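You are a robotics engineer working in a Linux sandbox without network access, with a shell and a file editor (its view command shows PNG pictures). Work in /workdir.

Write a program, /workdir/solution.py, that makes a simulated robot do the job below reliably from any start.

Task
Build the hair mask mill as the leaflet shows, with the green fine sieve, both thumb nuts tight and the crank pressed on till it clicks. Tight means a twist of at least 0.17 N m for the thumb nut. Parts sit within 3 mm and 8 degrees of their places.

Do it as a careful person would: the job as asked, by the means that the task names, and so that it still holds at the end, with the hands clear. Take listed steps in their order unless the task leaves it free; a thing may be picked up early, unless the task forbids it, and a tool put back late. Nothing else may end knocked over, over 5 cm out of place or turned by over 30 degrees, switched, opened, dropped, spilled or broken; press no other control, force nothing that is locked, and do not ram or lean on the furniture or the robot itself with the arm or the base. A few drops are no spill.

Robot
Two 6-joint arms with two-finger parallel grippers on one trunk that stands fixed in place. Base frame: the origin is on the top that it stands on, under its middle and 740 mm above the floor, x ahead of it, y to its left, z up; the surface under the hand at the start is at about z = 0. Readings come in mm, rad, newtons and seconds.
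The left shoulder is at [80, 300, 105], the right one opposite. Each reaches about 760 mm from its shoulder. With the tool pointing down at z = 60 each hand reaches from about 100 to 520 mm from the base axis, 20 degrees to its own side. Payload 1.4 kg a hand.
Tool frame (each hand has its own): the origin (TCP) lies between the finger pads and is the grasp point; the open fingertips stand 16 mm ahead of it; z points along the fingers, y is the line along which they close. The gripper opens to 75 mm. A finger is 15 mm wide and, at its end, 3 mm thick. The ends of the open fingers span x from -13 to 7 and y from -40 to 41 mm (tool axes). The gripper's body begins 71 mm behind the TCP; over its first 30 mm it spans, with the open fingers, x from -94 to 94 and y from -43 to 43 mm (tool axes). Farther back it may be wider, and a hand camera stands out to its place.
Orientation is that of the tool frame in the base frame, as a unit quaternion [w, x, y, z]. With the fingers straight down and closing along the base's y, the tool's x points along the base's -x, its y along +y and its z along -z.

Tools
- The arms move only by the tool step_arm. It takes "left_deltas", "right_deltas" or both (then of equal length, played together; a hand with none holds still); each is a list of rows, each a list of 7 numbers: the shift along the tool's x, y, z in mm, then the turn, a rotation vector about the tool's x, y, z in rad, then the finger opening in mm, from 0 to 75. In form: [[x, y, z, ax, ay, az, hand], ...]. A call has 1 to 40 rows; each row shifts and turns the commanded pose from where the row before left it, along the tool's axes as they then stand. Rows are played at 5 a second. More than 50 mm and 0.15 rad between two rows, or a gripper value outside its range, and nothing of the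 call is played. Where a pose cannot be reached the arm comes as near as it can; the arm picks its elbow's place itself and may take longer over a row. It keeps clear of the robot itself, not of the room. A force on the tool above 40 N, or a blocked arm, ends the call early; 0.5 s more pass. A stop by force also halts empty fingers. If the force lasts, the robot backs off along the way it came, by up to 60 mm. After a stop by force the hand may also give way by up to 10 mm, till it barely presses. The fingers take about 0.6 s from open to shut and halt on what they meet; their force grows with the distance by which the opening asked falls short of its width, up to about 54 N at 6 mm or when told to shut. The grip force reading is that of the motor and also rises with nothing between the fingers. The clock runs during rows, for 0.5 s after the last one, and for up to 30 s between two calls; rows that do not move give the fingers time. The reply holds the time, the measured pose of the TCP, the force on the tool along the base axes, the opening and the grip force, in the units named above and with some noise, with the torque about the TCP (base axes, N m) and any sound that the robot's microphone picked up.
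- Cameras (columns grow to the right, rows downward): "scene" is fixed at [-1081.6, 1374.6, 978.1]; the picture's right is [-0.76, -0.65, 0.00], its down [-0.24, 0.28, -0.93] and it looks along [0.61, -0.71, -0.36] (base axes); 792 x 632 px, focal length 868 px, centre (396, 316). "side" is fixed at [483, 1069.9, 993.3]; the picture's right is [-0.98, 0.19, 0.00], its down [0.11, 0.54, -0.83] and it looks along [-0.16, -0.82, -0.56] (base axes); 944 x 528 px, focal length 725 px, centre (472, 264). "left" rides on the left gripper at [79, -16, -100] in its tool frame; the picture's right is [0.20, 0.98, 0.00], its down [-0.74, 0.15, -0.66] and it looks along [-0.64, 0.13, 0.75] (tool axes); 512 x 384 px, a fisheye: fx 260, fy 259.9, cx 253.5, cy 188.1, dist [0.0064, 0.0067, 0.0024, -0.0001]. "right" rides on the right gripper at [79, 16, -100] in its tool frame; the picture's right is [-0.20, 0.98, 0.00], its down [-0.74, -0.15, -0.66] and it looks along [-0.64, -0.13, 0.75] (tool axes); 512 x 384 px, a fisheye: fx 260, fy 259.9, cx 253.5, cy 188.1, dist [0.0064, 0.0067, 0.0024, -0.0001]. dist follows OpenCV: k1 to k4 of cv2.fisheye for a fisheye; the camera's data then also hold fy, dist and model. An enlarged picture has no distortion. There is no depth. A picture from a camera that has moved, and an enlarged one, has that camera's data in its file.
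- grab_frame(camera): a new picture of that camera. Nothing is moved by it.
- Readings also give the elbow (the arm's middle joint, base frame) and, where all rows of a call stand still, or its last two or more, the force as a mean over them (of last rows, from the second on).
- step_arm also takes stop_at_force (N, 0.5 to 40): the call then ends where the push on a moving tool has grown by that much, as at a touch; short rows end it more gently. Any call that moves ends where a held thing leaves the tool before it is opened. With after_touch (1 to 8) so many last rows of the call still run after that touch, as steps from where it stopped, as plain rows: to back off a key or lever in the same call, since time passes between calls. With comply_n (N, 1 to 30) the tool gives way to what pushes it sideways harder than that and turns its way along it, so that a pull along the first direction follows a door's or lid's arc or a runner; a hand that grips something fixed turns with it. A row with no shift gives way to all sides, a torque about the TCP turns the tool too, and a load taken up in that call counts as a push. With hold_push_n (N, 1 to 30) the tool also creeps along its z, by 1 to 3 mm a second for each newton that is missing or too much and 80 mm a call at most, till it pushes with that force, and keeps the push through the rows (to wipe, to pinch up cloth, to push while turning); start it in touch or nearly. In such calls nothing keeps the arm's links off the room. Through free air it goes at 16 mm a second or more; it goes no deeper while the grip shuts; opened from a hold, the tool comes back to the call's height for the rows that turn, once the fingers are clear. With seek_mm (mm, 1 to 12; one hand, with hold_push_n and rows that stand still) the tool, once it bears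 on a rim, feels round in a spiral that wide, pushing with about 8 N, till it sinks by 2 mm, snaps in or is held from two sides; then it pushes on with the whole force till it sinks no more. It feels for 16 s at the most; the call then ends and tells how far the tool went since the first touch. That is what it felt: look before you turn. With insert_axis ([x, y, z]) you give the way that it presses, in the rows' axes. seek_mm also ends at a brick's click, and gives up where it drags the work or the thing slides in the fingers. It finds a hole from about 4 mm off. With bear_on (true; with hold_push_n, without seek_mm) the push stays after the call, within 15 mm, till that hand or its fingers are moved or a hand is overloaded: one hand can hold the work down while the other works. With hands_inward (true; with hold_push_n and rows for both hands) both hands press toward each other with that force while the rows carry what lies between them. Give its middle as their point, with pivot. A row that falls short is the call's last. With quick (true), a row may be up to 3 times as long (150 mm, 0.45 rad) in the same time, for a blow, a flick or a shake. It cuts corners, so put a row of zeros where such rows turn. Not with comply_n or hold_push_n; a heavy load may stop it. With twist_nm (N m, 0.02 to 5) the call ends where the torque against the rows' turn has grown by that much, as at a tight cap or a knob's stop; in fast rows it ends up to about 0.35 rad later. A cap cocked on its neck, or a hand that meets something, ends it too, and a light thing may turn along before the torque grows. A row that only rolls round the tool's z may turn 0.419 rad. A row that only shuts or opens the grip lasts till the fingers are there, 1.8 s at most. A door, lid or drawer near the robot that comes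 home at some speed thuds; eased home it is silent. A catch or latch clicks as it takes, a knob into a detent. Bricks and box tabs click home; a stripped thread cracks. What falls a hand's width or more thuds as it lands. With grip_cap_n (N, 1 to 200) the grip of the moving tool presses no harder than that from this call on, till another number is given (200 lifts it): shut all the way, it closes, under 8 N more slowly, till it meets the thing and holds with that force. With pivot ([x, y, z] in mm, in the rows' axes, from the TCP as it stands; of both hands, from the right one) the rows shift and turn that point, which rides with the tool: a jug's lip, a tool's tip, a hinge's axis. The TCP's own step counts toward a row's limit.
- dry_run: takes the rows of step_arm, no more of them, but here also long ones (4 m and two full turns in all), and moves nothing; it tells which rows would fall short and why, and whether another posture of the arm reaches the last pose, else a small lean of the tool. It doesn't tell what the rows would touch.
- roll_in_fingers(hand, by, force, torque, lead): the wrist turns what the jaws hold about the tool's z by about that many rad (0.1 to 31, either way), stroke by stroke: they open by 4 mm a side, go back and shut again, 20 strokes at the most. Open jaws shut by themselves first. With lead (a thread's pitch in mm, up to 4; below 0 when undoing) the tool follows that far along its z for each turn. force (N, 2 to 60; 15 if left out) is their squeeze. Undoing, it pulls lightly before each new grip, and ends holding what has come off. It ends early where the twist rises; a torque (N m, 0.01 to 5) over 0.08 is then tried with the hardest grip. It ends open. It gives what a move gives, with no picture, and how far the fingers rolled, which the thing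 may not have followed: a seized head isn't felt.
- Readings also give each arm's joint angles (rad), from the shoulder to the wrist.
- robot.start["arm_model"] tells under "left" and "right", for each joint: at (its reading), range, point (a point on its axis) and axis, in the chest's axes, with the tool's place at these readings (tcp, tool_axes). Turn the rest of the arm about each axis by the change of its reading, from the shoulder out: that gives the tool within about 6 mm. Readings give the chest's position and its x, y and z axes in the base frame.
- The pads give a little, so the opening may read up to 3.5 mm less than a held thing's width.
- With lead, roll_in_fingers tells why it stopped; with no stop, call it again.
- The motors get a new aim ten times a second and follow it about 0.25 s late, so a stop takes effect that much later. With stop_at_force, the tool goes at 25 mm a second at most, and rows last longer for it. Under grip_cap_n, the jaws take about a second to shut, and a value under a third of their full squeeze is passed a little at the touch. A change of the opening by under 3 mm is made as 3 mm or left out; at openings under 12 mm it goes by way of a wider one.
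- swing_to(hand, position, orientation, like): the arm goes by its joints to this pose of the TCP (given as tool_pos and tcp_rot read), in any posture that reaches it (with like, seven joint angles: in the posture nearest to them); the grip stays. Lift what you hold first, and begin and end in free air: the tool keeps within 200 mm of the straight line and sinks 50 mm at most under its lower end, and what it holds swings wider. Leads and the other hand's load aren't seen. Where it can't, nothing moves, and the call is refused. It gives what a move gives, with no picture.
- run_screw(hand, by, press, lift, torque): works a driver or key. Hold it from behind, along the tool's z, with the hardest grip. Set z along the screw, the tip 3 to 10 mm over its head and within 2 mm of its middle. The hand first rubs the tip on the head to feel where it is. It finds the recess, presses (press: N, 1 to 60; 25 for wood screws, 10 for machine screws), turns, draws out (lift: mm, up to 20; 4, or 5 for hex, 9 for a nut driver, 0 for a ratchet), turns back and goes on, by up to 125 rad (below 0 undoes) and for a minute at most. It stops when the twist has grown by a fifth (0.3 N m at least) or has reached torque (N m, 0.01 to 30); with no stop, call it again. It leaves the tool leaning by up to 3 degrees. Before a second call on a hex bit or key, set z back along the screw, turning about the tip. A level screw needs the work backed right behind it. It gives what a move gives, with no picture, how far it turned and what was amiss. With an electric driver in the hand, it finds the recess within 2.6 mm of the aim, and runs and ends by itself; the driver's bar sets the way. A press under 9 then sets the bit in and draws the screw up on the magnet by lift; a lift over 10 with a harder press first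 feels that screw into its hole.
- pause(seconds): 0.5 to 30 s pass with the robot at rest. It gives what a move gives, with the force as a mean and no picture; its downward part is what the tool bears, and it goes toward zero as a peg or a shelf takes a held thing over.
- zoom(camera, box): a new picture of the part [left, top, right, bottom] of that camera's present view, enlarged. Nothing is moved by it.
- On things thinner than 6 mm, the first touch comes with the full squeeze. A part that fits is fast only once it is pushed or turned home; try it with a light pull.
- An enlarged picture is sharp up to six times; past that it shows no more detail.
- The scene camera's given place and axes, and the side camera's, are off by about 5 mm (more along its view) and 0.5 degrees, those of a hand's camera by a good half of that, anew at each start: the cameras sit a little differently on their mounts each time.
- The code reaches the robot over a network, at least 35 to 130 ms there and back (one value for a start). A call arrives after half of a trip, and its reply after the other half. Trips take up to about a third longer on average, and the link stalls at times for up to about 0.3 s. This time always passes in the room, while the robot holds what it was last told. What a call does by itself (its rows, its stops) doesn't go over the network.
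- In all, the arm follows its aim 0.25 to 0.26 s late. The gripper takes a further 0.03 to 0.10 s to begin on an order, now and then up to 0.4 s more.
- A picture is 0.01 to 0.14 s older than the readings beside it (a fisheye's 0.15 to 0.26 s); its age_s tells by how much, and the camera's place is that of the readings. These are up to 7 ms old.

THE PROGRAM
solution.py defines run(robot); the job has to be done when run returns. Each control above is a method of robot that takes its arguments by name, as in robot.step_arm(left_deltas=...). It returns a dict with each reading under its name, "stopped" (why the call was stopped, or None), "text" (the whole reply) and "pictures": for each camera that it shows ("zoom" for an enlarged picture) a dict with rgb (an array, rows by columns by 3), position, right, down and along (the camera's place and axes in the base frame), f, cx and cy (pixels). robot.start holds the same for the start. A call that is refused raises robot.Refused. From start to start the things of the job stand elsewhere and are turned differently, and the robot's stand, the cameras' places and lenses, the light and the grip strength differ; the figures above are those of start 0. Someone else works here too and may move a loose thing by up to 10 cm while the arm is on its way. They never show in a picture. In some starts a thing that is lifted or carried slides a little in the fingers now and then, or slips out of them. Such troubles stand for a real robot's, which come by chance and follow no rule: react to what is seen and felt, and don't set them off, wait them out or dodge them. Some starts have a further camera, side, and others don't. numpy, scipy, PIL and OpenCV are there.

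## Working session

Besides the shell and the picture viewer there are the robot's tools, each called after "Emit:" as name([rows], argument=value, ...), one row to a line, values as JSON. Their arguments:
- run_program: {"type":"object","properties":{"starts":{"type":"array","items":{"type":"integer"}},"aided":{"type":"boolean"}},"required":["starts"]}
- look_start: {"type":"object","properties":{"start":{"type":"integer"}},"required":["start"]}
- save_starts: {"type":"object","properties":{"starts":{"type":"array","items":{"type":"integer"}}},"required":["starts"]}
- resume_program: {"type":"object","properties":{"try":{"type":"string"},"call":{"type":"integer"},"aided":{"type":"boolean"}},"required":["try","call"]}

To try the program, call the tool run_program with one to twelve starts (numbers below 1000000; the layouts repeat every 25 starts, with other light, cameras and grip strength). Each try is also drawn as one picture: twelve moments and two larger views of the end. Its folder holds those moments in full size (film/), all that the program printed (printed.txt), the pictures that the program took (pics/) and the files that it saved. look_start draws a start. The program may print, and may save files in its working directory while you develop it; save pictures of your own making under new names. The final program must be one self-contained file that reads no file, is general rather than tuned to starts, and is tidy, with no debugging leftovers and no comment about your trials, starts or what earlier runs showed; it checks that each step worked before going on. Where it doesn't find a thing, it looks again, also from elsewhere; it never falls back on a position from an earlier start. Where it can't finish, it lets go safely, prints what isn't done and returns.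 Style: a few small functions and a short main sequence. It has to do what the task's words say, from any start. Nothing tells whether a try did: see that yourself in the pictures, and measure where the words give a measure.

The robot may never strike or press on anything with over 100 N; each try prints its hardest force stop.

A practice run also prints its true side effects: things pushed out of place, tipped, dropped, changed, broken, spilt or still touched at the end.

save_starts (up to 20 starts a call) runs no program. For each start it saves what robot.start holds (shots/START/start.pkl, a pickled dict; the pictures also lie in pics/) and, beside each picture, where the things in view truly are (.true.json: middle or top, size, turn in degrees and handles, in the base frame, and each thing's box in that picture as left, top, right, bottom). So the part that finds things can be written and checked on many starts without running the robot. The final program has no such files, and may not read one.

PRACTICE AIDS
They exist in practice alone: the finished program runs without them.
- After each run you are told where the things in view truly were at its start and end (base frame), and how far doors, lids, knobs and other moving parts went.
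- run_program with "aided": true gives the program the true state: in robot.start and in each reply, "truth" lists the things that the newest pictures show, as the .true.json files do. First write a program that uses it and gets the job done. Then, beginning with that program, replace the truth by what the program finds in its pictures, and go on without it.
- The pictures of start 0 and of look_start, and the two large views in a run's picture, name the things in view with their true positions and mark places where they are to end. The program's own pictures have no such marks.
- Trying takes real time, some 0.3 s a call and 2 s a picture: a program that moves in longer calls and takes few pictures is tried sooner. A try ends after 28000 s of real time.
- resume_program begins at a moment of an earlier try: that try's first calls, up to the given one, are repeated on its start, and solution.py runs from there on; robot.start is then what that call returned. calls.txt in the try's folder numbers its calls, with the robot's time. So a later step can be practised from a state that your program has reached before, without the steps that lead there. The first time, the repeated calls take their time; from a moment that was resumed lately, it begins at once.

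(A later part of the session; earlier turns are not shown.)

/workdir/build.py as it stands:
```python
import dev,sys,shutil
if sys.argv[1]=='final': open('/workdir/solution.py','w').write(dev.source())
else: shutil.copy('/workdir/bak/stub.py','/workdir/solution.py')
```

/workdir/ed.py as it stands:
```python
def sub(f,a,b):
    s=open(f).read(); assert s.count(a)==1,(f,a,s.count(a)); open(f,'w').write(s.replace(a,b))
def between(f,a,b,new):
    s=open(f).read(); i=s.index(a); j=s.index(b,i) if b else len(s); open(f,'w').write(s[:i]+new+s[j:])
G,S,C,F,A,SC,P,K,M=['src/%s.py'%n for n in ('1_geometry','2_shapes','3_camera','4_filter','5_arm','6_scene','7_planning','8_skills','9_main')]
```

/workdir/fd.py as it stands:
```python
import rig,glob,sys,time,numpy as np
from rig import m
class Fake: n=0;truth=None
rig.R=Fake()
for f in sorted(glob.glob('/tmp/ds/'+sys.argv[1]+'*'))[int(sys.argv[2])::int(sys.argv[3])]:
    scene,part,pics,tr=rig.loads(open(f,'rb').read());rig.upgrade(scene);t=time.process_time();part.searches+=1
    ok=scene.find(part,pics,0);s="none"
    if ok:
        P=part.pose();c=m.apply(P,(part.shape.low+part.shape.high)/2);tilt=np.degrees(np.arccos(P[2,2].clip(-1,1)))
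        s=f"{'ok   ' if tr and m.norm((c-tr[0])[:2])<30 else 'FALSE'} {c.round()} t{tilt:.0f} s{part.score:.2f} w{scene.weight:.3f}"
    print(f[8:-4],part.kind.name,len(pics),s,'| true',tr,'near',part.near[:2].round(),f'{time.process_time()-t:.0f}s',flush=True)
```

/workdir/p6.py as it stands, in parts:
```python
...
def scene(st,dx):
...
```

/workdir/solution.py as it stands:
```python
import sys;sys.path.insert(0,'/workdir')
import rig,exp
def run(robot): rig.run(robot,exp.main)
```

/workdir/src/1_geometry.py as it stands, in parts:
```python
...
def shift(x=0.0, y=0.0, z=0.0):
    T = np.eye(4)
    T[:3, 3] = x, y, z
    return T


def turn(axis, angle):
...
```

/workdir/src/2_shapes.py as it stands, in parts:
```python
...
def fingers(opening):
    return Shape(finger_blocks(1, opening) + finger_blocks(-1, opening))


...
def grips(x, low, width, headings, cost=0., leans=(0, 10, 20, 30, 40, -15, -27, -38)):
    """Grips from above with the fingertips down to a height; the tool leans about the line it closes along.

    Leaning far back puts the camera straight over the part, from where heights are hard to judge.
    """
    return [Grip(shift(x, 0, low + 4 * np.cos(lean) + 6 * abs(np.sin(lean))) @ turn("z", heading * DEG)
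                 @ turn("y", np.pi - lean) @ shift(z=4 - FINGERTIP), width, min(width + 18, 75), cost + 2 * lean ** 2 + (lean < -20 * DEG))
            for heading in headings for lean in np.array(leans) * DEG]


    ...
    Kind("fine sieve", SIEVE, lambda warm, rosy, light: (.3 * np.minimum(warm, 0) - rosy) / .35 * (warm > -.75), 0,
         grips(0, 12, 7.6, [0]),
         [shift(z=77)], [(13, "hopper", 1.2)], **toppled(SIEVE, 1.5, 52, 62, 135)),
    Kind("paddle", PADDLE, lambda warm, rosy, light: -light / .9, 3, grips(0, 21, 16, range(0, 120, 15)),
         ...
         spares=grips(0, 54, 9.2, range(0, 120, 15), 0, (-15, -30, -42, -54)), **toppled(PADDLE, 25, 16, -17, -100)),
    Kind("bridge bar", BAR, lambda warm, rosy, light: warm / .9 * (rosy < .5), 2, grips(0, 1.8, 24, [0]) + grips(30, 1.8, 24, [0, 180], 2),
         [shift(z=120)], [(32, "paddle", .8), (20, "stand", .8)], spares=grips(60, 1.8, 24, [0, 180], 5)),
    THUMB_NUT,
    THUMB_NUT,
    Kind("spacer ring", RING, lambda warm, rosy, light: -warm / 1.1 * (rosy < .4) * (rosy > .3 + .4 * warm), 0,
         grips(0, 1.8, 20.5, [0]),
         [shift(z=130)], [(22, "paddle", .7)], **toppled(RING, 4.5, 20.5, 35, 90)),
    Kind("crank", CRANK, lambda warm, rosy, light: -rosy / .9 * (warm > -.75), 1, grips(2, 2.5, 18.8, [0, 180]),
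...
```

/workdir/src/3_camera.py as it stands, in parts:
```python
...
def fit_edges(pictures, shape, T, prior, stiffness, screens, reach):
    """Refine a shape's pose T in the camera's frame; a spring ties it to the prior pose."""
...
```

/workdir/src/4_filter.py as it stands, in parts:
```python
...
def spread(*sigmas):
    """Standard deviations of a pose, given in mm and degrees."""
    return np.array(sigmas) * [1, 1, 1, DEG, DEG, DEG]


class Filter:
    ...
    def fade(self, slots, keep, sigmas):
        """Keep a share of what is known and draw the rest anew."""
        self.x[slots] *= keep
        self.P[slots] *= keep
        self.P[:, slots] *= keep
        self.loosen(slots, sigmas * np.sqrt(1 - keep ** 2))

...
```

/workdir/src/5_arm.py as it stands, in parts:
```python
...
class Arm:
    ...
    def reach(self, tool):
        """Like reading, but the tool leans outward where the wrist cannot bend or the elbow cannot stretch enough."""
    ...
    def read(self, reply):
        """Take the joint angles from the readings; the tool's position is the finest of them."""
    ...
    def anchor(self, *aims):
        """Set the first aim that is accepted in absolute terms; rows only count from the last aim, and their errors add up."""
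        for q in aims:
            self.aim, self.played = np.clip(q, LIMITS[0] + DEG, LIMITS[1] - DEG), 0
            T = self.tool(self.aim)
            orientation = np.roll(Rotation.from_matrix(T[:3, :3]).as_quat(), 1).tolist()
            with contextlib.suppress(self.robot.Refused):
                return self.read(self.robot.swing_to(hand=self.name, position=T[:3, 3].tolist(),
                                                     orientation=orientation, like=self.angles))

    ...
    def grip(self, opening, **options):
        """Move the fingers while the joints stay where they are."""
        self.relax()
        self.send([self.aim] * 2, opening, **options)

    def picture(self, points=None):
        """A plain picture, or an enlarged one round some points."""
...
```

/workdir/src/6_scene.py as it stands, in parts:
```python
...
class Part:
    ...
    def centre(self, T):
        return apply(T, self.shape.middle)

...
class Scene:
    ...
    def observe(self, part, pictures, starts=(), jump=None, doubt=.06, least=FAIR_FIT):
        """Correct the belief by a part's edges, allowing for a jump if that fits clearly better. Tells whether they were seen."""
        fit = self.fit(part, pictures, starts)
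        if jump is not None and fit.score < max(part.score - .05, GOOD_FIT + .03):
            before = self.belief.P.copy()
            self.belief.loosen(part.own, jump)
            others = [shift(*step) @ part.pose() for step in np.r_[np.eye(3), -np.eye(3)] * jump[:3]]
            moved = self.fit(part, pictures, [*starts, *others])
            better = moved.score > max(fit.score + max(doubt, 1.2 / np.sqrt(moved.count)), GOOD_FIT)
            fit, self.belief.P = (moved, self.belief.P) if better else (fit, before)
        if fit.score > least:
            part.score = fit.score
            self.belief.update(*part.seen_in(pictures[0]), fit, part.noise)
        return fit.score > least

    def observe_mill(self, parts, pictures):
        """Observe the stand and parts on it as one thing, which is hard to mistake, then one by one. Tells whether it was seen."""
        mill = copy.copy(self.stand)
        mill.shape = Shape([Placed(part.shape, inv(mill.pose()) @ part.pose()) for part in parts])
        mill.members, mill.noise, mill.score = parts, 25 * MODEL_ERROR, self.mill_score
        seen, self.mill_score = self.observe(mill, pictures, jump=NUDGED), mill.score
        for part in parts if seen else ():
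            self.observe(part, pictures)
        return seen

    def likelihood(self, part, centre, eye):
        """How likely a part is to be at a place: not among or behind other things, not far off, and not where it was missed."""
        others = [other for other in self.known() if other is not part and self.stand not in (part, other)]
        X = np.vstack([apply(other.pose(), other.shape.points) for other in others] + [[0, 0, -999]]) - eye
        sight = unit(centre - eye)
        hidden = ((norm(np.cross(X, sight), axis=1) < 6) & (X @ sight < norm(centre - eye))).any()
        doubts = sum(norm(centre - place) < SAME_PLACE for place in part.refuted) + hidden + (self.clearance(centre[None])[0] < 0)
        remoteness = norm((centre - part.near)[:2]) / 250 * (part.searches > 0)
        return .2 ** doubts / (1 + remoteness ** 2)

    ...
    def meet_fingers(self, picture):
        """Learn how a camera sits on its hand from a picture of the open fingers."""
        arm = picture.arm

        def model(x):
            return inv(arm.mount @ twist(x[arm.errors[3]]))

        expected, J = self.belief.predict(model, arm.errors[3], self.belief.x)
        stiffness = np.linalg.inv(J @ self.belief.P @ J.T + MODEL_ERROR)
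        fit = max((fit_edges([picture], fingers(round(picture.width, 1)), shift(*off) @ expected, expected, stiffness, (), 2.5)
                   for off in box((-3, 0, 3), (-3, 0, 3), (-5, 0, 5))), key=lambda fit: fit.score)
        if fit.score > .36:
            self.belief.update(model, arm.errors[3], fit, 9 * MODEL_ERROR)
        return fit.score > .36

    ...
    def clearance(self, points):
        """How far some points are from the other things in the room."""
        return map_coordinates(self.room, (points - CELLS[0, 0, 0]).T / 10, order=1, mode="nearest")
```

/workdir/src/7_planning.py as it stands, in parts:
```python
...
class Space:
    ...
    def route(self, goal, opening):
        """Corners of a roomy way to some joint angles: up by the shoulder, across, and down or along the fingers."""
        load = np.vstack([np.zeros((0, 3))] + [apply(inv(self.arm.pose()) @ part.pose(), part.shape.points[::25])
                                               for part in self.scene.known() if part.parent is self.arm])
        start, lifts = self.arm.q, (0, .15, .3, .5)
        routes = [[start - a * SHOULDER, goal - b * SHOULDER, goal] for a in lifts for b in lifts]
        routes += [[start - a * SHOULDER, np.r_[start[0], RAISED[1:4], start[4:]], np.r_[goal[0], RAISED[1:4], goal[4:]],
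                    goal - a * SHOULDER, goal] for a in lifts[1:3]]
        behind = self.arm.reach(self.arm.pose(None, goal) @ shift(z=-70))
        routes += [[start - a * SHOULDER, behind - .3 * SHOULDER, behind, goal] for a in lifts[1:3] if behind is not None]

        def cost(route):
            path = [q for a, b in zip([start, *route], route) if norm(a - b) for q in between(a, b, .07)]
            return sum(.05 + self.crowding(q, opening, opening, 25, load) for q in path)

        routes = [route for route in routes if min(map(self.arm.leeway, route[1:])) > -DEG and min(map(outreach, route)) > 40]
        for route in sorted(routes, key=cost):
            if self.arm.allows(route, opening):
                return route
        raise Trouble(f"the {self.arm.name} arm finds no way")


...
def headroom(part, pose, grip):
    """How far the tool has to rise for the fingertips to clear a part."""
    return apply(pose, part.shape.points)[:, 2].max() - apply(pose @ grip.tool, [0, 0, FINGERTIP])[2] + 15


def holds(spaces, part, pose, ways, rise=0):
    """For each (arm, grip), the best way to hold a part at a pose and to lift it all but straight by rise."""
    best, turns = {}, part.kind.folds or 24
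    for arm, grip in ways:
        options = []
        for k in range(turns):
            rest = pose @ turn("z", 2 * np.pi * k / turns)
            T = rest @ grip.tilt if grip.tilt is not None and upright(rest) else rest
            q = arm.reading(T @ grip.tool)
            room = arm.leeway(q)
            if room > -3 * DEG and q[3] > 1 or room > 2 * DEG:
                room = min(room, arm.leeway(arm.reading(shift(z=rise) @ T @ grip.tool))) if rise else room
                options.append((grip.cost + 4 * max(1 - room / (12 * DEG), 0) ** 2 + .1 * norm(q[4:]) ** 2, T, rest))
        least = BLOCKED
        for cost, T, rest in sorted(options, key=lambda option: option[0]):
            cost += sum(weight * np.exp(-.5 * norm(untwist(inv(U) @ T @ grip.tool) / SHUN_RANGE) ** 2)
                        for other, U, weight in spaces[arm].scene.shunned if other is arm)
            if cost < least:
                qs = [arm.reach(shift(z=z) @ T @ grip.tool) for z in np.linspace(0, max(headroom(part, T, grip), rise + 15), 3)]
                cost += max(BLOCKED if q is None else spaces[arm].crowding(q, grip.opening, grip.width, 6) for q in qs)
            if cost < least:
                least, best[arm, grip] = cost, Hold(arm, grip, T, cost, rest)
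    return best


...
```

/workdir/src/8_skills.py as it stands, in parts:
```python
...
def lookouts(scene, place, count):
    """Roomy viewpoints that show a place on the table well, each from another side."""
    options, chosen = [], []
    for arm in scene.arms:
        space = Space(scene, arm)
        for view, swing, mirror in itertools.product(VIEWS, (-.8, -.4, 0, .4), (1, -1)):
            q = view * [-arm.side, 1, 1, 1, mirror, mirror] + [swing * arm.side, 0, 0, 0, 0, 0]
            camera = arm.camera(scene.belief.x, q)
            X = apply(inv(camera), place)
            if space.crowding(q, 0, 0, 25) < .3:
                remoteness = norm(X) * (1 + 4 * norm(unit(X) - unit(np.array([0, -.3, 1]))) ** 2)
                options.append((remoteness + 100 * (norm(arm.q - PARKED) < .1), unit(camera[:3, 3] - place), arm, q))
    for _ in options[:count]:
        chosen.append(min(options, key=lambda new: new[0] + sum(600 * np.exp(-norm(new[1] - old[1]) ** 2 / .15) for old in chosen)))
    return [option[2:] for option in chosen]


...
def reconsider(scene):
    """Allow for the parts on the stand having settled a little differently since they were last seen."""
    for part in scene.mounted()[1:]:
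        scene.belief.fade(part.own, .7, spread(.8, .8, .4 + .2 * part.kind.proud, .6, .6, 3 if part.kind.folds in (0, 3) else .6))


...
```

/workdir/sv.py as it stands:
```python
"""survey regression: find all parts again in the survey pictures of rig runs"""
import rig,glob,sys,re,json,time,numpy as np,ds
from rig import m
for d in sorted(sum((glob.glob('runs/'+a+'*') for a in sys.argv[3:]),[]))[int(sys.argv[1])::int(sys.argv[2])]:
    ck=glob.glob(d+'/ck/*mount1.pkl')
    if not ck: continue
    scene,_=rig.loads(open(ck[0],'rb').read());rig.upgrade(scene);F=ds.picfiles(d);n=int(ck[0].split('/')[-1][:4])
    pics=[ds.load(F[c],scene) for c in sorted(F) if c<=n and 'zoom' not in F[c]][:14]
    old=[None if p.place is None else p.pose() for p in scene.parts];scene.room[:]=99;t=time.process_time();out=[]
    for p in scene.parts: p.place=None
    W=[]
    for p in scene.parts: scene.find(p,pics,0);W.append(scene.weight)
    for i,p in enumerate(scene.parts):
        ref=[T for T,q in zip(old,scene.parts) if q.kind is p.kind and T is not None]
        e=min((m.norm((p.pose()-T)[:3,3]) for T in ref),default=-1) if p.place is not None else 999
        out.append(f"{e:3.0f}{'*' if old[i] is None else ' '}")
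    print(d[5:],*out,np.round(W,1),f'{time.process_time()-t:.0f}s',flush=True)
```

```bash
cd /workdir && cat > /tmp/e.py <<'EOF'
from ed import *
sub(S,'''                 @ turn("y", np.pi - lean) @ shift(z=4 - FINGERTIP), width, min(width + 18, 75), cost + 2 * lean ** 2 + (lean < -20 * DEG))
''','''                 @ turn("y", np.pi - lean) @ shift(z=4 - FINGERTIP),
                 width, min(width + 18, 75), cost + 2 * lean ** 2 + (lean < -20 * DEG))
''')
sub(S,'''(rosy < .5), 2, grips(0, 1.8, 24, [0]) + grips(30, 1.8, 24, [0, 180], 2),
''','''(rosy < .5), 2,
         grips(0, 1.8, 24, [0]) + grips(30, 1.8, 24, [0, 180], 2),
''')
sub(S,'''         grips(0, 12, 7.6, [0]),
         [shift(z=77)]''','''         grips(0, 12, 7.6, [0]), [shift(z=77)]''')
sub(S,'''         grips(0, 1.8, 20.5, [0]),
         [shift(z=130)]''','''         grips(0, 1.8, 20.5, [0]), [shift(z=130)]''')
sub(A,'"""Set the first aim that is accepted in absolute terms; rows only count from the last aim, and their errors add up."""',
      '"""Set the first aim that is accepted, in absolute terms: rows count from the last aim, so their errors add up."""')
sub(SC,'"""Correct the belief by a part\'s edges, allowing for a jump if that fits clearly better. Tells whether they were seen."""',
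       '"""Correct the belief by a part\'s edges, with a jump if that fits clearly better. Tells whether they were seen."""')
sub(SC,'"""Observe the stand and parts on it as one thing, which is hard to mistake, then one by one. Tells whether it was seen."""',
       '"""Observe the stand and its parts as one unmistakable thing, then one by one. Tells whether it was seen."""')
sub(SC,'"""How likely a part is to be at a place: not among or behind other things, not far off, and not where it was missed."""',
       '"""How likely a part is to be at a place: not in or behind other things, not far off, not where it was missed."""')
sub(SC,'''        doubts = sum(norm(centre - place) < SAME_PLACE for place in part.refuted) + hidden + (self.clearance(centre[None])[0] < 0)
''','''        doubts = [hidden, self.clearance(centre[None])[0] < 0, *(norm(centre - place) < SAME_PLACE for place in part.refuted)]
''')
sub(SC,'return .2 ** doubts /','return .2 ** sum(doubts) /')
sub(SC,'''        fit = max((fit_edges([picture], fingers(round(picture.width, 1)), shift(*off) @ expected, expected, stiffness, (), 2.5)
''','''        shape = fingers(round(picture.width, 1))
        fit = max((fit_edges([picture], shape, shift(*off) @ expected, expected, stiffness, (), 2.5)
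''')
sub(P,'''        routes = [route for route in routes if min(map(self.arm.leeway, route[1:])) > -DEG and min(map(outreach, route)) > 40]
''','''        routes = [route for route in routes
                  if min(map(self.arm.leeway, route[1:])) > -DEG and min(map(outreach, route)) > 40]
''')
sub(P,'''                qs = [arm.reach(shift(z=z) @ T @ grip.tool) for z in np.linspace(0, max(headroom(part, T, grip), rise + 15), 3)]
''','''                top = max(headroom(part, T, grip), rise + 15)
                qs = [arm.reach(shift(z=z) @ T @ grip.tool) for z in (0, top / 2, top)]
''')
sub(K,'''        chosen.append(min(options, key=lambda new: new[0] + sum(600 * np.exp(-norm(new[1] - old[1]) ** 2 / .15) for old in chosen)))
''','''        chosen.append(min(options, key=lambda new: new[0] + sum(600 * np.exp(-norm(new[1] - old[1]) ** 2 / .15)
                                                                for old in chosen)))
''')
sub(K,'''        scene.belief.fade(part.own, .7, spread(.8, .8, .4 + .2 * part.kind.proud, .6, .6, 3 if part.kind.folds in (0, 3) else .6))
''','''        spin = 3 if part.kind.folds in (0, 3) else .6
        scene.belief.fade(part.own, .7, spread(.8, .8, .4 + .2 * part.kind.proud, .6, .6, spin))
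''')
sub('fd.py',' w{scene.weight:.3f}','')
sub('sv.py','W.append(scene.weight)','pass')
EOF
./r /tmp/e.py && ./r fd.py 051_614 0 1 && ./r fd.py 051_612_08 0 1 && ./r build.py final && python3 -c "import ast;ast.parse(open('solution.py').read())" && mkdir -p bak/c17 && cp src/*.py bak/c17/ && cp solution.py bak/sol_c.py && wc solution.py
```

```text
051_614_0326 bridge bar 2 ok    [236. -22.   5.] t0 s0.82 | true ([231.0, -20.0, 5.0], '0') near [237. -26.] 1s
051_614_0358 bridge bar 4 ok    [235. -22.   5.] t0 s0.82 | true ([231.0, -20.0, 5.0], '0') near [237. -18.] 1s
051_614_0460 thumb nut 4 ok    [470. -41.   7.] t0 s0.75 | true ([464.0, -37.0, 7.0], '0') near [447. -51.] 4s
051_614_0485 thumb nut 14 FALSE [534.  -7.  11.] t90 s0.67 | true ([464.0, -37.0, 7.0], '0') near [447. -51.] 14s
051_614_0557 thumb nut 21 FALSE [470. -40.   7.] t0 s0.51 | true ([529.0, -5.0, 7.0], '0') near [447. -51.] 17s
051_614_0653 thumb nut 21 FALSE [534. -10.  11.] t90 s0.66 | true ([464.0, -37.0, 7.0], '0') near [447. -51.] 18s
051_612_0809 thumb nut 2 ok    [217. 104.   8.] t9 s0.61 | true ([222.0, 102.0, 7.0], '0') near [184.  34.] 2s
051_612_0816 thumb nut 4 ok    [218. 104.   8.] t10 s0.50 | true ([222.0, 102.0, 7.0], '0') near [184.  34.] 4s
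051_612_0835 thumb nut 21 ok    [218. 104.   7.] t0 s0.63 | true ([222.0, 102.0, 7.0], '0') near [184.  34.] 19s
 1804 11541 88668 solution.py
```

Emit:
run_program(starts=[701,703,705,709,712,714,715,716,717,719,721,722])

```text
start 701: the program ran to its end; ended at 1332 s after 853 calls; force stops 0; side effects: none; picture: runs/052_start701/film.png
truly, at the start (base frame, mm): catch cup middle [136.0, -164.0, 29.0], turned -172.0 degrees; mill hopper middle [411.0, -319.0, 23.0], turned 153.0 degrees; fine sieve middle [380.0, -202.0, 13.0], turned 85.0 degrees; mill paddle middle [147.0, -426.0, 36.0], turned 162.0 degrees; bridge bar middle [205.0, 150.0, 5.0], turned -160.0 degrees; spacer ring middle [227.0, -294.0, 5.0], turned -87.0 degrees; thumb nut middle [344.0, 241.0, 7.0], turned 167.0 degrees; thumb nut middle [219.0, 41.0, 7.0], turned 9.0 degrees; crank middle [414.0, 173.0, 10.0], turned -119.0 degrees; thumb screw middle [396.0, 298.0, 16.0], turned -90.0 degrees; yellow comb row middle [411.0, 361.0, 21.0], turned -90.0 degrees; red comb row middle [411.0, 397.0, 21.0], turned -90.0 degrees; blue comb row middle [411.0, 433.0, 21.0], turned -90.0 degrees; brush back middle [291.0, 412.0, 16.0], turned -90.0 degrees; green comb row middle [411.0, 469.0, 21.0], turned -90.0 degrees; coarse sieve middle [266.0, -152.0, 13.0], turned -90.0 degrees
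truly, at the end (base frame, mm): catch cup middle [331.0, -1.0, 43.0], turned -154.0 degrees; mill hopper middle [332.0, -1.0, 97.0], turned -90.0 degrees; fine sieve middle [332.0, -2.0, 90.0], turned 110.0 degrees; mill paddle middle [329.0, -2.0, 116.0], turned -87.0 degrees; bridge bar middle [332.0, -2.0, 125.0], turned -90.0 degrees; spacer ring middle [332.0, -2.0, 134.0], turned -32.0 degrees; thumb nut middle [331.0, -62.0, 137.0], turned 96.0 degrees; thumb nut middle [331.0, 58.0, 137.0], turned 19.0 degrees; crank middle [333.0, -19.0, 159.0], turned -88.0 degrees; brush back middle [291.0, 412.0, 16.0], turned -90.0 degrees; thumb screw middle [396.0, 298.0, 16.0], turned -90.0 degrees; coarse sieve middle [266.0, -152.0, 13.0], turned -90.0 degrees; yellow comb row middle [411.0, 361.0, 21.0], turned -90.0 degrees; red comb row middle [411.0, 397.0, 21.0], turned -90.0 degrees; blue comb row middle [411.0, 433.0, 21.0], turned -90.0 degrees; green comb row middle [411.0, 469.0, 21.0], turned -90.0 degrees
The mill is built.

start 703: the program ran to its end; ended at 1219 s after 788 calls; force stops 0; side effects: none; picture: runs/052_start703/film.png
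truly, at the start (base frame, mm): catch cup middle [125.0, -530.0, 29.0], turned 61.0 degrees; mill hopper middle [376.0, -555.0, 23.0], turned 88.0 degrees; fine sieve middle [120.0, -634.0, 13.0], turned -141.0 degrees; mill paddle middle [205.0, -341.0, 36.0], turned -87.0 degrees; bridge bar middle [471.0, -493.0, 5.0], turned 103.0 degrees; spacer ring middle [272.0, -549.0, 5.0], turned 75.0 degrees; thumb nut middle [326.0, -120.0, 7.0], turned -152.0 degrees; thumb nut middle [191.0, -248.0, 7.0], turned -158.0 degrees; crank middle [431.0, -156.0, 10.0], turned -138.0 degrees; brush frame middle [423.0, 303.0, 4.0], turned 2.0 degrees; mill stand middle [331.0, -302.0, 70.0], turned -90.0 degrees; brush cushion middle [283.0, 303.0, 6.0], turned -5.0 degrees; green comb row middle [411.0, 169.0, 21.0], turned -90.0 degrees; blue comb row middle [411.0, 133.0, 21.0], turned -90.0 degrees; red comb row middle [411.0, 97.0, 21.0], turned -90.0 degrees; brush back middle [291.0, 112.0, 16.0], turned -90.0 degrees
truly, at the end (base frame, mm): catch cup middle [330.0, -301.0, 43.0], turned -152.0 degrees; mill hopper middle [330.0, -301.0, 97.0], turned -90.0 degrees; fine sieve middle [330.0, -301.0, 90.0], turned -69.0 degrees; mill paddle middle [332.0, -305.0, 116.0], turned 30.0 degrees; bridge bar middle [330.0, -301.0, 125.0], turned -90.0 degrees; spacer ring middle [330.0, -302.0, 134.0], turned 113.0 degrees; thumb nut middle [331.0, -362.0, 137.0], turned 126.0 degrees; thumb nut middle [331.0, -242.0, 137.0], turned -125.0 degrees; crank middle [330.0, -319.0, 159.0], turned -90.0 degrees; brush cushion middle [283.0, 303.0, 6.0], turned -5.0 degrees; mill stand middle [331.0, -302.0, 70.0], turned -90.0 degrees; brush back middle [291.0, 112.0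, 16.0], turned -90.0 degrees; coarse sieve middle [266.0, -452.0, 13.0], turned -90.0 degrees; brush frame middle [423.0, 303.0, 4.0], turned 2.0 degrees; green comb row middle [411.0, 169.0, 21.0], turned -90.0 degrees; blue comb row middle [411.0, 133.0, 21.0], turned -90.0 degrees
Trying again: the fine sieve is not where it was.
The mill is built.

start 705: the program ran to its end; ended at 1262 s after 814 calls; force stops 0; side effects: none; picture: runs/052_start705/film.png
truly, at the start (base frame, mm): catch cup middle [347.0, -347.0, 29.0], turned -127.0 degrees; mill hopper middle [28.0, -126.0, 23.0], turned -171.0 degrees; fine sieve middle [280.0, -197.0, 13.0], turned -53.0 degrees; mill paddle middle [155.0, -262.0, 36.0], turned -177.0 degrees; bridge bar middle [432.0, 11.0, 5.0], turned -101.0 degrees; spacer ring middle [360.0, -277.0, 5.0], turned 167.0 degrees; thumb nut middle [276.0, 233.0, 7.0], turned 24.0 degrees; thumb nut middle [186.0, 184.0, 7.0], turned 130.0 degrees; crank middle [432.0, 287.0, 10.0], turned -54.0 degrees; thumb screw middle [346.0, 348.0, 16.0], turned -90.0 degrees; yellow comb row middle [361.0, 411.0, 21.0], turned -90.0 degrees; red comb row middle [361.0, 447.0, 21.0], turned -90.0 degrees; blue comb row middle [361.0, 483.0, 21.0], turned -90.0 degrees; green comb row middle [361.0, 519.0, 21.0], turned -90.0 degrees; brush back middle [241.0, 462.0, 16.0], turned -90.0 degrees; leaflet middle [583.0, -72.0, 133.0], turned -90.0 degrees
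truly, at the end (base frame, mm): catch cup middle [281.0, 47.0, 43.0], turned -63.0 degrees; mill hopper middle [280.0, 47.0, 97.0], turned -91.0 degrees; fine sieve middle [281.0, 48.0, 90.0], turned -22.0 degrees; mill paddle middle [277.0, 49.0, 116.0], turned -89.0 degrees; bridge bar middle [280.0, 49.0, 125.0], turned -91.0 degrees; spacer ring middle [280.0, 49.0, 134.0], turned 154.0 degrees; thumb nut middle [279.0, -12.0, 137.0], turned -14.0 degrees; thumb nut middle [282.0, 108.0, 137.0], turned 42.0 degrees; crank middle [280.0, 31.0, 159.0], turned -91.0 degrees; thumb screw middle [346.0, 348.0, 16.0], turned -90.0 degrees; yellow comb row middle [361.0, 411.0, 21.0], turned -90.0 degrees; brush back middle [241.0, 462.0, 16.0], turned -90.0 degrees; coarse sieve middle [216.0, -102.0, 13.0], turned -90.0 degrees; red comb row middle [361.0, 447.0, 21.0], turned -90.0 degrees; blue comb row middle [361.0, 483.0, 21.0], turned -90.0 degrees; mill stand middle [281.0, 48.0, 70.0], turned -91.0 degrees
The mill is built.

start 709: the program ran to its end; ended at 1177 s after 782 calls; force stops 0; side effects: none; picture: runs/052_start709/film.png
truly, at the start (base frame, mm): catch cup middle [119.0, 0.0, 29.0], turned 74.0 degrees; mill hopper middle [251.0, -305.0, 23.0], turned -11.0 degrees; fine sieve middle [228.0, 107.0, 13.0], turned -73.0 degrees; mill paddle middle [409.0, -427.0, 36.0], turned 124.0 degrees; bridge bar middle [364.0, -27.0, 5.0], turned -101.0 degrees; spacer ring middle [312.0, -172.0, 5.0], turned -144.0 degrees; thumb nut middle [67.0, -142.0, 7.0], turned -130.0 degrees; thumb nut middle [193.0, 180.0, 7.0], turned -153.0 degrees; crank middle [304.0, 162.0, 10.0], turned 98.0 degrees; yellow comb row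 middle [311.0, 311.0, 21.0], turned -90.0 degrees; red comb row middle [311.0, 347.0, 21.0], turned -90.0 degrees; thumb screw middle [296.0, 248.0, 16.0], turned -90.0 degrees; blue comb row middle [311.0, 383.0, 21.0], turned -90.0 degrees; green comb row middle [311.0, 419.0, 21.0], turned -90.0 degrees; leaflet middle [534.0, 418.0, 133.0], turned -90.0 degrees; leaflet middle [512.0, -140.0, 133.0], turned -89.0 degrees
truly, at the end (base frame, mm): catch cup middle [232.0, -52.0, 43.0], turned 94.0 degrees; mill hopper middle [231.0, -53.0, 97.0], turned 89.0 degrees; fine sieve middle [231.0, -52.0, 90.0], turned -77.0 degrees; mill paddle middle [228.0, -51.0, 116.0], turned -94.0 degrees; bridge bar middle [232.0, -51.0, 125.0], turned -91.0 degrees; spacer ring middle [231.0, -52.0, 134.0], turned -172.0 degrees; thumb nut middle [231.0, -112.0, 137.0], turned 72.0 degrees; thumb nut middle [232.0, 8.0, 137.0], turned 84.0 degrees; crank middle [230.0, -69.0, 159.0], turned -93.0 degrees; thumb screw middle [296.0, 248.0, 16.0], turned -90.0 degrees; brush back middle [191.0, 362.0, 16.0], turned -90.0 degrees; yellow comb row middle [311.0, 311.0, 21.0], turned -90.0 degrees; red comb row middle [311.0, 347.0, 21.0], turned -90.0 degrees; blue comb row middle [311.0, 383.0, 21.0], turned -90.0 degrees; green comb row middle [311.0, 419.0, 21.0], turned -90.0 degrees; coarse sieve middle [166.0, -202.0, 13.0], turned -90.0 degrees
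The mill is built.

start 712: the program ran to its end; ended at 1302 s after 860 calls; force stops 0; side effects: none; picture: runs/052_start712/film.png
truly, at the start (base frame, mm): catch cup middle [236.0, -353.0, 29.0], turned 83.0 degrees; mill hopper middle [344.0, -197.0, 23.0], turned -17.0 degrees; fine sieve middle [126.0, -75.0, 13.0], turned -5.0 degrees; mill paddle middle [105.0, -172.0, 36.0], turned -171.0 degrees; bridge bar middle [225.0, 230.0, 5.0], turned 143.0 degrees; spacer ring middle [303.0, -343.0, 5.0], turned -136.0 degrees; thumb nut middle [428.0, 56.0, 7.0], turned -124.0 degrees; thumb nut middle [121.0, 35.0, 7.0], turned -78.0 degrees; crank middle [358.0, 232.0, 10.0], turned 168.0 degrees; thumb screw middle [346.0, 348.0, 16.0], turned -90.0 degrees; yellow comb row middle [361.0, 411.0, 21.0], turned -90.0 degrees; red comb row middle [361.0, 447.0, 21.0], turned -90.0 degrees; blue comb row middle [361.0, 483.0, 21.0], turned -90.0 degrees; leaflet middle [566.0, -119.0, 133.0], turned -91.0 degrees; green comb row middle [361.0, 519.0, 21.0], turned -90.0 degrees; brush back middle [241.0, 462.0, 16.0], turned -90.0 degrees
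truly, at the end (base frame, mm): catch cup middle [282.0, 47.0, 43.0], turned -125.0 degrees; mill hopper middle [282.0, 49.0, 97.0], turned 90.0 degrees; fine sieve middle [282.0, 48.0, 90.0], turned 30.0 degrees; mill paddle middle [279.0, 48.0, 116.0], turned -92.0 degrees; bridge bar middle [282.0, 47.0, 125.0], turned 90.0 degrees; spacer ring middle [281.0, 47.0, 134.0], turned -120.0 degrees; thumb nut middle [281.0, 108.0, 137.0], turned 52.0 degrees; thumb nut middle [281.0, -12.0, 137.0], turned -152.0 degrees; crank middle [282.0, 30.0, 159.0], turned -90.0 degrees; thumb screw middle [346.0, 348.0, 16.0], turned -90.0 degrees; yellow comb row middle [361.0, 411.0, 21.0], turned -90.0 degrees; brush back middle [241.0, 462.0, 16.0], turned -90.0 degrees; red comb row middle [361.0, 447.0, 21.0], turned -90.0 degrees; blue comb row middle [361.0, 483.0, 21.0], turned -90.0 degrees; coarse sieve middle [216.0, -102.0, 13.0], turned -90.0 degrees; mill stand middle [281.0, 48.0, 70.0], turned -90.0 degrees
The mill is built.

start 714: the program ran to its end; ended at 1288 s after 848 calls; force stops 0; side effects: none; picture: runs/052_start714/film.png
truly, at the start (base frame, mm): catch cup middle [216.0, -153.0, 29.0], turned 93.0 degrees; mill hopper middle [367.0, -453.0, 23.0], turned 11.0 degrees; fine sieve middle [456.0, -284.0, 13.0], turned 86.0 degrees; mill paddle middle [65.0, -418.0, 36.0], turned 119.0 degrees; bridge bar middle [145.0, 9.0, 5.0], turned -23.0 degrees; spacer ring middle [388.0, -551.0, 5.0], turned -28.0 degrees; thumb nut middle [529.0, -5.0, 7.0], turned 134.0 degrees; thumb nut middle [448.0, 30.0, 7.0], turned -102.0 degrees; crank middle [459.0, -69.0, 10.0], turned 109.0 degrees; green comb row middle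 [411.0, 269.0, 21.0], turned -90.0 degrees; blue comb row middle [411.0, 233.0, 21.0], turned -90.0 degrees; red comb row middle [411.0, 197.0, 21.0], turned -90.0 degrees; mill stand middle [331.0, -202.0, 70.0], turned -90.0 degrees; brush frame middle [423.0, 403.0, 4.0], turned 2.0 degrees; brush back middle [291.0, 212.0, 16.0], turned -90.0 degrees; yellow comb row middle [411.0, 161.0, 21.0], turned -90.0 degrees
truly, at the end (base frame, mm): catch cup middle [330.0, -202.0, 43.0], turned 124.0 degrees; mill hopper middle [330.0, -202.0, 97.0], turned -90.0 degrees; fine sieve middle [331.0, -202.0, 90.0], turned 79.0 degrees; mill paddle middle [328.0, -201.0, 116.0], turned -92.0 degrees; bridge bar middle [331.0, -202.0, 125.0], turned -90.0 degrees; spacer ring middle [331.0, -202.0, 134.0], turned 11.0 degrees; thumb nut middle [331.0, -142.0, 137.0], turned 151.0 degrees; thumb nut middle [330.0, -262.0, 137.0], turned -165.0 degrees; crank middle [331.0, -219.0, 159.0], turned -90.0 degrees; coarse sieve middle [266.0, -352.0, 13.0], turned -90.0 degrees; brush back middle [291.0, 212.0, 16.0], turned -90.0 degrees; mill stand middle [331.0, -202.0, 70.0], turned -90.0 degrees; brush cushion middle [283.0, 403.0, 6.0], turned -5.0 degrees; green comb row middle [411.0, 269.0, 21.0], turned -90.0 degrees; blue comb row middle [411.0, 233.0, 21.0], turned -90.0 degrees; red comb row middle [411.0, 197.0, 21.0], turned -90.0 degrees
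Trying again: the hopper is not where it was.
The mill is built.

start 715: the program ran to its end; ended at 1232 s after 807 calls; force stops 0; side effects: none; picture: runs/052_start715/film.png
truly, at the start (base frame, mm): catch cup middle [435.0, 270.0, 29.0], turned -167.0 degrees; mill hopper middle [264.0, -242.0, 23.0], turned 1.0 degrees; fine sieve middle [129.0, -112.0, 13.0], turned 79.0 degrees; mill paddle middle [456.0, -244.0, 36.0], turned 146.0 degrees; bridge bar middle [200.0, 196.0, 5.0], turned 3.0 degrees; spacer ring middle [485.0, -107.0, 5.0], turned -95.0 degrees; thumb nut middle [230.0, -36.0, 7.0], turned 79.0 degrees; thumb nut middle [426.0, 137.0, 7.0], turned 154.0 degrees; crank middle [427.0, -10.0, 10.0], turned -51.0 degrees; thumb screw middle [396.0, 348.0, 16.0], turned -90.0 degrees; yellow comb row middle [411.0, 411.0, 21.0], turned -90.0 degrees; red comb row middle [411.0, 447.0, 21.0], turned -90.0 degrees; blue comb row middle [411.0, 483.0, 21.0], turned -90.0 degrees; brush back middle [291.0, 462.0, 16.0], turned -90.0 degrees; green comb row middle [411.0, 519.0, 21.0], turned -90.0 degrees; coarse sieve middle [266.0, -102.0, 13.0], turned -90.0 degrees
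truly, at the end (base frame, mm): catch cup middle [331.0, 48.0, 43.0], turned 132.0 degrees; mill hopper middle [332.0, 49.0, 97.0], turned 90.0 degrees; fine sieve middle [331.0, 48.0, 90.0], turned 145.0 degrees; mill paddle middle [333.0, 51.0, 116.0], turned 150.0 degrees; bridge bar middle [331.0, 47.0, 125.0], turned -90.0 degrees; spacer ring middle [331.0, 48.0, 134.0], turned -106.0 degrees; thumb nut middle [331.0, 108.0, 137.0], turned 123.0 degrees; thumb nut middle [331.0, -12.0, 137.0], turned 126.0 degrees; crank middle [331.0, 31.0, 159.0], turned -89.0 degrees; thumb screw middle [396.0, 348.0, 16.0], turned -90.0 degrees; brush back middle [291.0, 462.0, 16.0], turned -90.0 degrees; yellow comb row middle [411.0, 411.0, 21.0], turned -90.0 degrees; red comb row middle [411.0, 447.0, 21.0], turned -90.0 degrees; coarse sieve middle [266.0, -102.0, 13.0], turned -90.0 degrees; blue comb row middle [411.0, 483.0, 21.0], turned -90.0 degrees; mill stand middle [331.0, 48.0, 70.0], turned -90.0 degrees
Trying again: the cup is not where it was.
The mill is built.

start 716: the program ran to its end; ended at 1291 s after 835 calls; force stops 0; side effects: none; picture: runs/052_start716/film.png
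truly, at the start (base frame, mm): catch cup middle [441.0, 61.0, 29.0], turned -57.0 degrees; mill hopper middle [310.0, -305.0, 23.0], turned -3.0 degrees; fine sieve middle [355.0, -195.0, 13.0], turned -92.0 degrees; mill paddle middle [495.0, -441.0, 36.0], turned -118.0 degrees; bridge bar middle [171.0, 28.0, 5.0], turned -68.0 degrees; spacer ring middle [192.0, -238.0, 5.0], turned -31.0 degrees; thumb nut middle [496.0, -27.0, 7.0], turned 130.0 degrees; thumb nut middle [448.0, -33.0, 7.0], turned 157.0 degrees; crank middle [206.0, 162.0, 10.0], turned -70.0 degrees; yellow comb row middle [411.0, 311.0, 21.0], turned -90.0 degrees; thumb screw middle [396.0, 248.0, 16.0], turned -90.0 degrees; red comb row middle [411.0, 347.0, 21.0], turned -90.0 degrees; blue comb row middle [411.0, 383.0, 21.0], turned -90.0 degrees; green comb row middle [411.0, 419.0, 21.0], turned -90.0 degrees; brush back middle [291.0, 362.0, 16.0], turned -90.0 degrees; coarse sieve middle [266.0, -202.0, 13.0], turned -90.0 degrees
truly, at the end (base frame, mm): catch cup middle [329.0, -53.0, 43.0], turned -88.0 degrees; mill hopper middle [331.0, -52.0, 97.0], turned 89.0 degrees; fine sieve middle [331.0, -52.0, 90.0], turned -67.0 degrees; mill paddle middle [327.0, -52.0, 116.0], turned -90.0 degrees; bridge bar middle [330.0, -51.0, 125.0], turned -91.0 degrees; spacer ring middle [331.0, -52.0, 134.0], turned 145.0 degrees; thumb nut middle [331.0, 8.0, 137.0], turned 123.0 degrees; thumb nut middle [329.0, -112.0, 137.0], turned 61.0 degrees; crank middle [330.0, -70.0, 159.0], turned -91.0 degrees; brush back middle [291.0, 362.0, 16.0], turned -90.0 degrees; coarse sieve middle [266.0, -202.0, 13.0], turned -90.0 degrees; thumb screw middle [396.0, 248.0, 16.0], turned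 -90.0 degrees; yellow comb row middle [411.0, 311.0, 21.0], turned -90.0 degrees; red comb row middle [411.0, 347.0, 21.0], turned -90.0 degrees; blue comb row middle [411.0, 383.0, 21.0], turned -90.0 degrees; green comb row middle [411.0, 419.0, 21.0], turned -90.0 degrees
The mill is built.

start 717: the program ran to its end; ended at 1275 s after 856 calls; force stops 0; side effects: none; picture: runs/052_start717/film.png
truly, at the start (base frame, mm): catch cup middle [180.0, -46.0, 29.0], turned 88.0 degrees; mill hopper middle [335.0, -387.0, 23.0], turned 154.0 degrees; fine sieve middle [428.0, -255.0, 13.0], turned 154.0 degrees; mill paddle middle [175.0, -422.0, 36.0], turned -89.0 degrees; bridge bar middle [405.0, 110.0, 5.0], turned -135.0 degrees; spacer ring middle [455.0, -529.0, 5.0], turned -68.0 degrees; thumb nut middle [189.0, 31.0, 7.0], turned 108.0 degrees; thumb nut middle [501.0, -170.0, 7.0], turned 2.0 degrees; crank middle [199.0, 105.0, 10.0], turned -135.0 degrees; red comb row middle [411.0, 297.0, 21.0], turned -90.0 degrees; yellow comb row middle [411.0, 261.0, 21.0], turned -90.0 degrees; blue comb row middle [411.0, 333.0, 21.0], turned -90.0 degrees; green comb row middle [411.0, 369.0, 21.0], turned -90.0 degrees; thumb screw middle [396.0, 198.0, 16.0], turned -90.0 degrees; brush back middle [291.0, 312.0, 16.0], turned -90.0 degrees; coarse sieve middle [266.0, -252.0, 13.0], turned -90.0 degrees
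truly, at the end (base frame, mm): catch cup middle [331.0, -103.0, 43.0], turned 99.0 degrees; mill hopper middle [331.0, -102.0, 97.0], turned -90.0 degrees; fine sieve middle [332.0, -102.0, 90.0], turned -177.0 degrees; mill paddle middle [333.0, -105.0, 116.0], turned 30.0 degrees; bridge bar middle [332.0, -101.0, 125.0], turned -90.0 degrees; spacer ring middle [332.0, -102.0, 134.0], turned 25.0 degrees; thumb nut middle [331.0, -162.0, 137.0], turned 57.0 degrees; thumb nut middle [331.0, -42.0, 137.0], turned -7.0 degrees; crank middle [332.0, -119.0, 159.0], turned -90.0 degrees; coarse sieve middle [266.0, -252.0, 13.0], turned -90.0 degrees; brush back middle [291.0, 312.0, 16.0], turned -90.0 degrees; mill stand middle [331.0, -102.0, 70.0], turned -90.0 degrees; thumb screw middle [396.0, 198.0, 16.0], turned -90.0 degrees; red comb row middle [411.0, 297.0, 21.0], turned -90.0 degrees; blue comb row middle [411.0, 333.0, 21.0], turned -90.0 degrees; yellow comb row middle [411.0, 261.0, 21.0], turned -90.0 degrees
Trying again: the hopper does not go down.
The mill is built.

start 719: the program ran to its end; ended at 1351 s after 902 calls; force stops 0; side effects: none; picture: runs/052_start719/film.png
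truly, at the start (base frame, mm): catch cup middle [340.0, -308.0, 29.0], turned 7.0 degrees; mill hopper middle [387.0, -456.0, 23.0], turned -25.0 degrees; fine sieve middle [199.0, -444.0, 13.0], turned -18.0 degrees; mill paddle middle [460.0, -232.0, 36.0], turned -100.0 degrees; bridge bar middle [238.0, -111.0, 5.0], turned 98.0 degrees; spacer ring middle [371.0, -237.0, 5.0], turned 78.0 degrees; thumb nut middle [242.0, 143.0, 7.0], turned -70.0 degrees; thumb nut middle [344.0, 114.0, 7.0], turned 57.0 degrees; crank middle [484.0, -42.0, 10.0], turned -73.0 degrees; red comb row middle [411.0, 297.0, 21.0], turned -90.0 degrees; yellow comb row middle [411.0, 261.0, 21.0], turned -90.0 degrees; blue comb row middle [411.0, 333.0, 21.0], turned -90.0 degrees; green comb row middle [411.0, 369.0, 21.0], turned -90.0 degrees; thumb screw middle [396.0, 198.0, 16.0], turned -90.0 degrees; brush back middle [291.0, 312.0, 16.0], turned -90.0 degrees; coarse sieve middle [266.0, -252.0, 13.0], turned -90.0 degrees
truly, at the end (base frame, mm): catch cup middle [330.0, -102.0, 43.0], turned 73.0 degrees; mill hopper middle [332.0, -103.0, 97.0], turned 90.0 degrees; fine sieve middle [332.0, -102.0, 90.0], turned 78.0 degrees; mill paddle middle [329.0, -101.0, 116.0], turned -91.0 degrees; bridge bar middle [332.0, -101.0, 125.0], turned -90.0 degrees; spacer ring middle [332.0, -101.0, 134.0], turned 67.0 degrees; thumb nut middle [331.0, -162.0, 137.0], turned -69.0 degrees; thumb nut middle [331.0, -42.0, 137.0], turned -7.0 degrees; crank middle [332.0, -119.0, 159.0], turned -90.0 degrees; brush back middle [291.0, 312.0, 16.0], turned -90.0 degrees; coarse sieve middle [266.0, -252.0, 13.0], turned -90.0 degrees; red comb row middle [411.0, 297.0, 21.0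], turned -90.0 degrees; blue comb row middle [411.0, 333.0, 21.0], turned -90.0 degrees; thumb screw middle [396.0, 198.0, 16.0], turned -90.0 degrees; yellow comb row middle [411.0, 261.0, 21.0], turned -90.0 degrees; green comb row middle [411.0, 369.0, 21.0], turned -90.0 degrees
Trying again: the right arm was stopped: stopped in row 6 (right hand): the held thing left the tool; the commanded pose is now the measured one.
Trying again: the right arm was stopped: stopped in row 6 (right hand): the held thing left the tool; the commanded pose is now the measured one.
The mill is built.

start 721: the program ran to its end; ended at 1159 s after 756 calls; force stops 0; side effects: none; picture: runs/052_start721/film.png
truly, at the start (base frame, mm): catch cup middle [173.0, -539.0, 29.0], turned 103.0 degrees; mill hopper middle [351.0, -458.0, 23.0], turned -9.0 degrees; fine sieve middle [403.0, -610.0, 13.0], turned -122.0 degrees; mill paddle middle [296.0, -623.0, 36.0], turned -9.0 degrees; bridge bar middle [425.0, -238.0, 5.0], turned 92.0 degrees; spacer ring middle [473.0, -494.0, 5.0], turned -126.0 degrees; thumb nut middle [275.0, -48.0, 7.0], turned 178.0 degrees; thumb nut middle [541.0, -118.0, 7.0], turned 37.0 degrees; crank middle [217.0, -139.0, 10.0], turned -105.0 degrees; green comb row middle [411.0, 269.0, 21.0], turned -90.0 degrees; blue comb row middle [411.0, 233.0, 21.0], turned -90.0 degrees; red comb row middle [411.0, 197.0, 21.0], turned -90.0 degrees; brush frame middle [423.0, 403.0, 4.0], turned 2.0 degrees; brush back middle [291.0, 212.0, 16.0], turned -90.0 degrees; yellow comb row middle [411.0, 161.0, 21.0], turned -90.0 degrees; brush cushion middle [283.0, 403.0, 6.0], turned -5.0 degrees
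truly, at the end (base frame, mm): catch cup middle [330.0, -202.0, 43.0], turned -142.0 degrees; mill hopper middle [332.0, -203.0, 97.0], turned -90.0 degrees; fine sieve middle [332.0, -202.0, 90.0], turned -40.0 degrees; mill paddle middle [333.0, -204.0, 116.0], turned 30.0 degrees; bridge bar middle [332.0, -201.0, 125.0], turned -90.0 degrees; spacer ring middle [332.0, -201.0, 134.0], turned -121.0 degrees; thumb nut middle [331.0, -262.0, 137.0], turned 107.0 degrees; thumb nut middle [331.0, -142.0, 137.0], turned 84.0 degrees; crank middle [332.0, -219.0, 159.0], turned -90.0 degrees; coarse sieve middle [266.0, -352.0, 13.0], turned -90.0 degrees; brush back middle [291.0, 212.0, 16.0], turned -90.0 degrees; mill stand middle [331.0, -202.0, 70.0], turned -90.0 degrees; brush cushion middle [283.0, 403.0, 6.0], turned -5.0 degrees; green comb row middle [411.0, 269.0, 21.0], turned -90.0 degrees; blue comb row middle [411.0, 233.0, 21.0], turned -90.0 degrees; red comb row middle [411.0, 197.0, 21.0], turned -90.0 degrees
The mill is built.

start 722: the program ran to its end; ended at 1215 s after 768 calls; force stops 0; side effects: none; picture: runs/052_start722/film.png
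truly, at the start (base frame, mm): catch cup middle [215.0, -436.0, 29.0], turned 176.0 degrees; mill hopper middle [291.0, -298.0, 23.0], turned -15.0 degrees; fine sieve middle [55.0, -477.0, 13.0], turned 107.0 degrees; mill paddle middle [80.0, -174.0, 36.0], turned 162.0 degrees; bridge bar middle [338.0, 66.0, 5.0], turned 147.0 degrees; spacer ring middle [382.0, -408.0, 5.0], turned -160.0 degrees; thumb nut middle [327.0, -61.0, 7.0], turned 177.0 degrees; thumb nut middle [216.0, 41.0, 7.0], turned -21.0 degrees; crank middle [105.0, 43.0, 10.0], turned 103.0 degrees; red comb row middle [311.0, 297.0, 21.0], turned -90.0 degrees; yellow comb row middle [311.0, 261.0, 21.0], turned -90.0 degrees; blue comb row middle [311.0, 333.0, 21.0], turned -90.0 degrees; leaflet middle [533.0, -222.0, 133.0], turned -90.0 degrees; leaflet middle [533.0, 368.0, 133.0], turned -90.0 degrees; green comb row middle [311.0, 369.0, 21.0], turned -90.0 degrees; thumb screw middle [296.0, 198.0, 16.0], turned -90.0 degrees
truly, at the end (base frame, mm): catch cup middle [230.0, -102.0, 43.0], turned -58.0 degrees; mill hopper middle [230.0, -103.0, 97.0], turned 90.0 degrees; fine sieve middle [230.0, -103.0, 90.0], turned -84.0 degrees; mill paddle middle [227.0, -102.0, 116.0], turned -91.0 degrees; bridge bar middle [230.0, -103.0, 125.0], turned 90.0 degrees; spacer ring middle [230.0, -103.0, 134.0], turned 178.0 degrees; thumb nut middle [231.0, -42.0, 137.0], turned 9.0 degrees; thumb nut middle [230.0, -162.0, 137.0], turned -50.0 degrees; crank middle [230.0, -120.0, 159.0], turned -91.0 degrees; brush back middle [191.0, 312.0, 16.0], turned -90.0 degrees; red comb row middle [311.0, 297.0, 21.0], turned -90.0 degrees; blue comb row middle [311.0, 333.0, 21.0],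 turned -90.0 degrees; yellow comb row middle [311.0, 261.0, 21.0], turned -90.0 degrees; coarse sieve middle [166.0, -252.0, 13.0], turned -90.0 degrees; green comb row middle [311.0, 369.0, 21.0], turned -90.0 degrees; thumb screw middle [296.0, 198.0, 16.0], turned -90.0 degrees
The mill is built.
```

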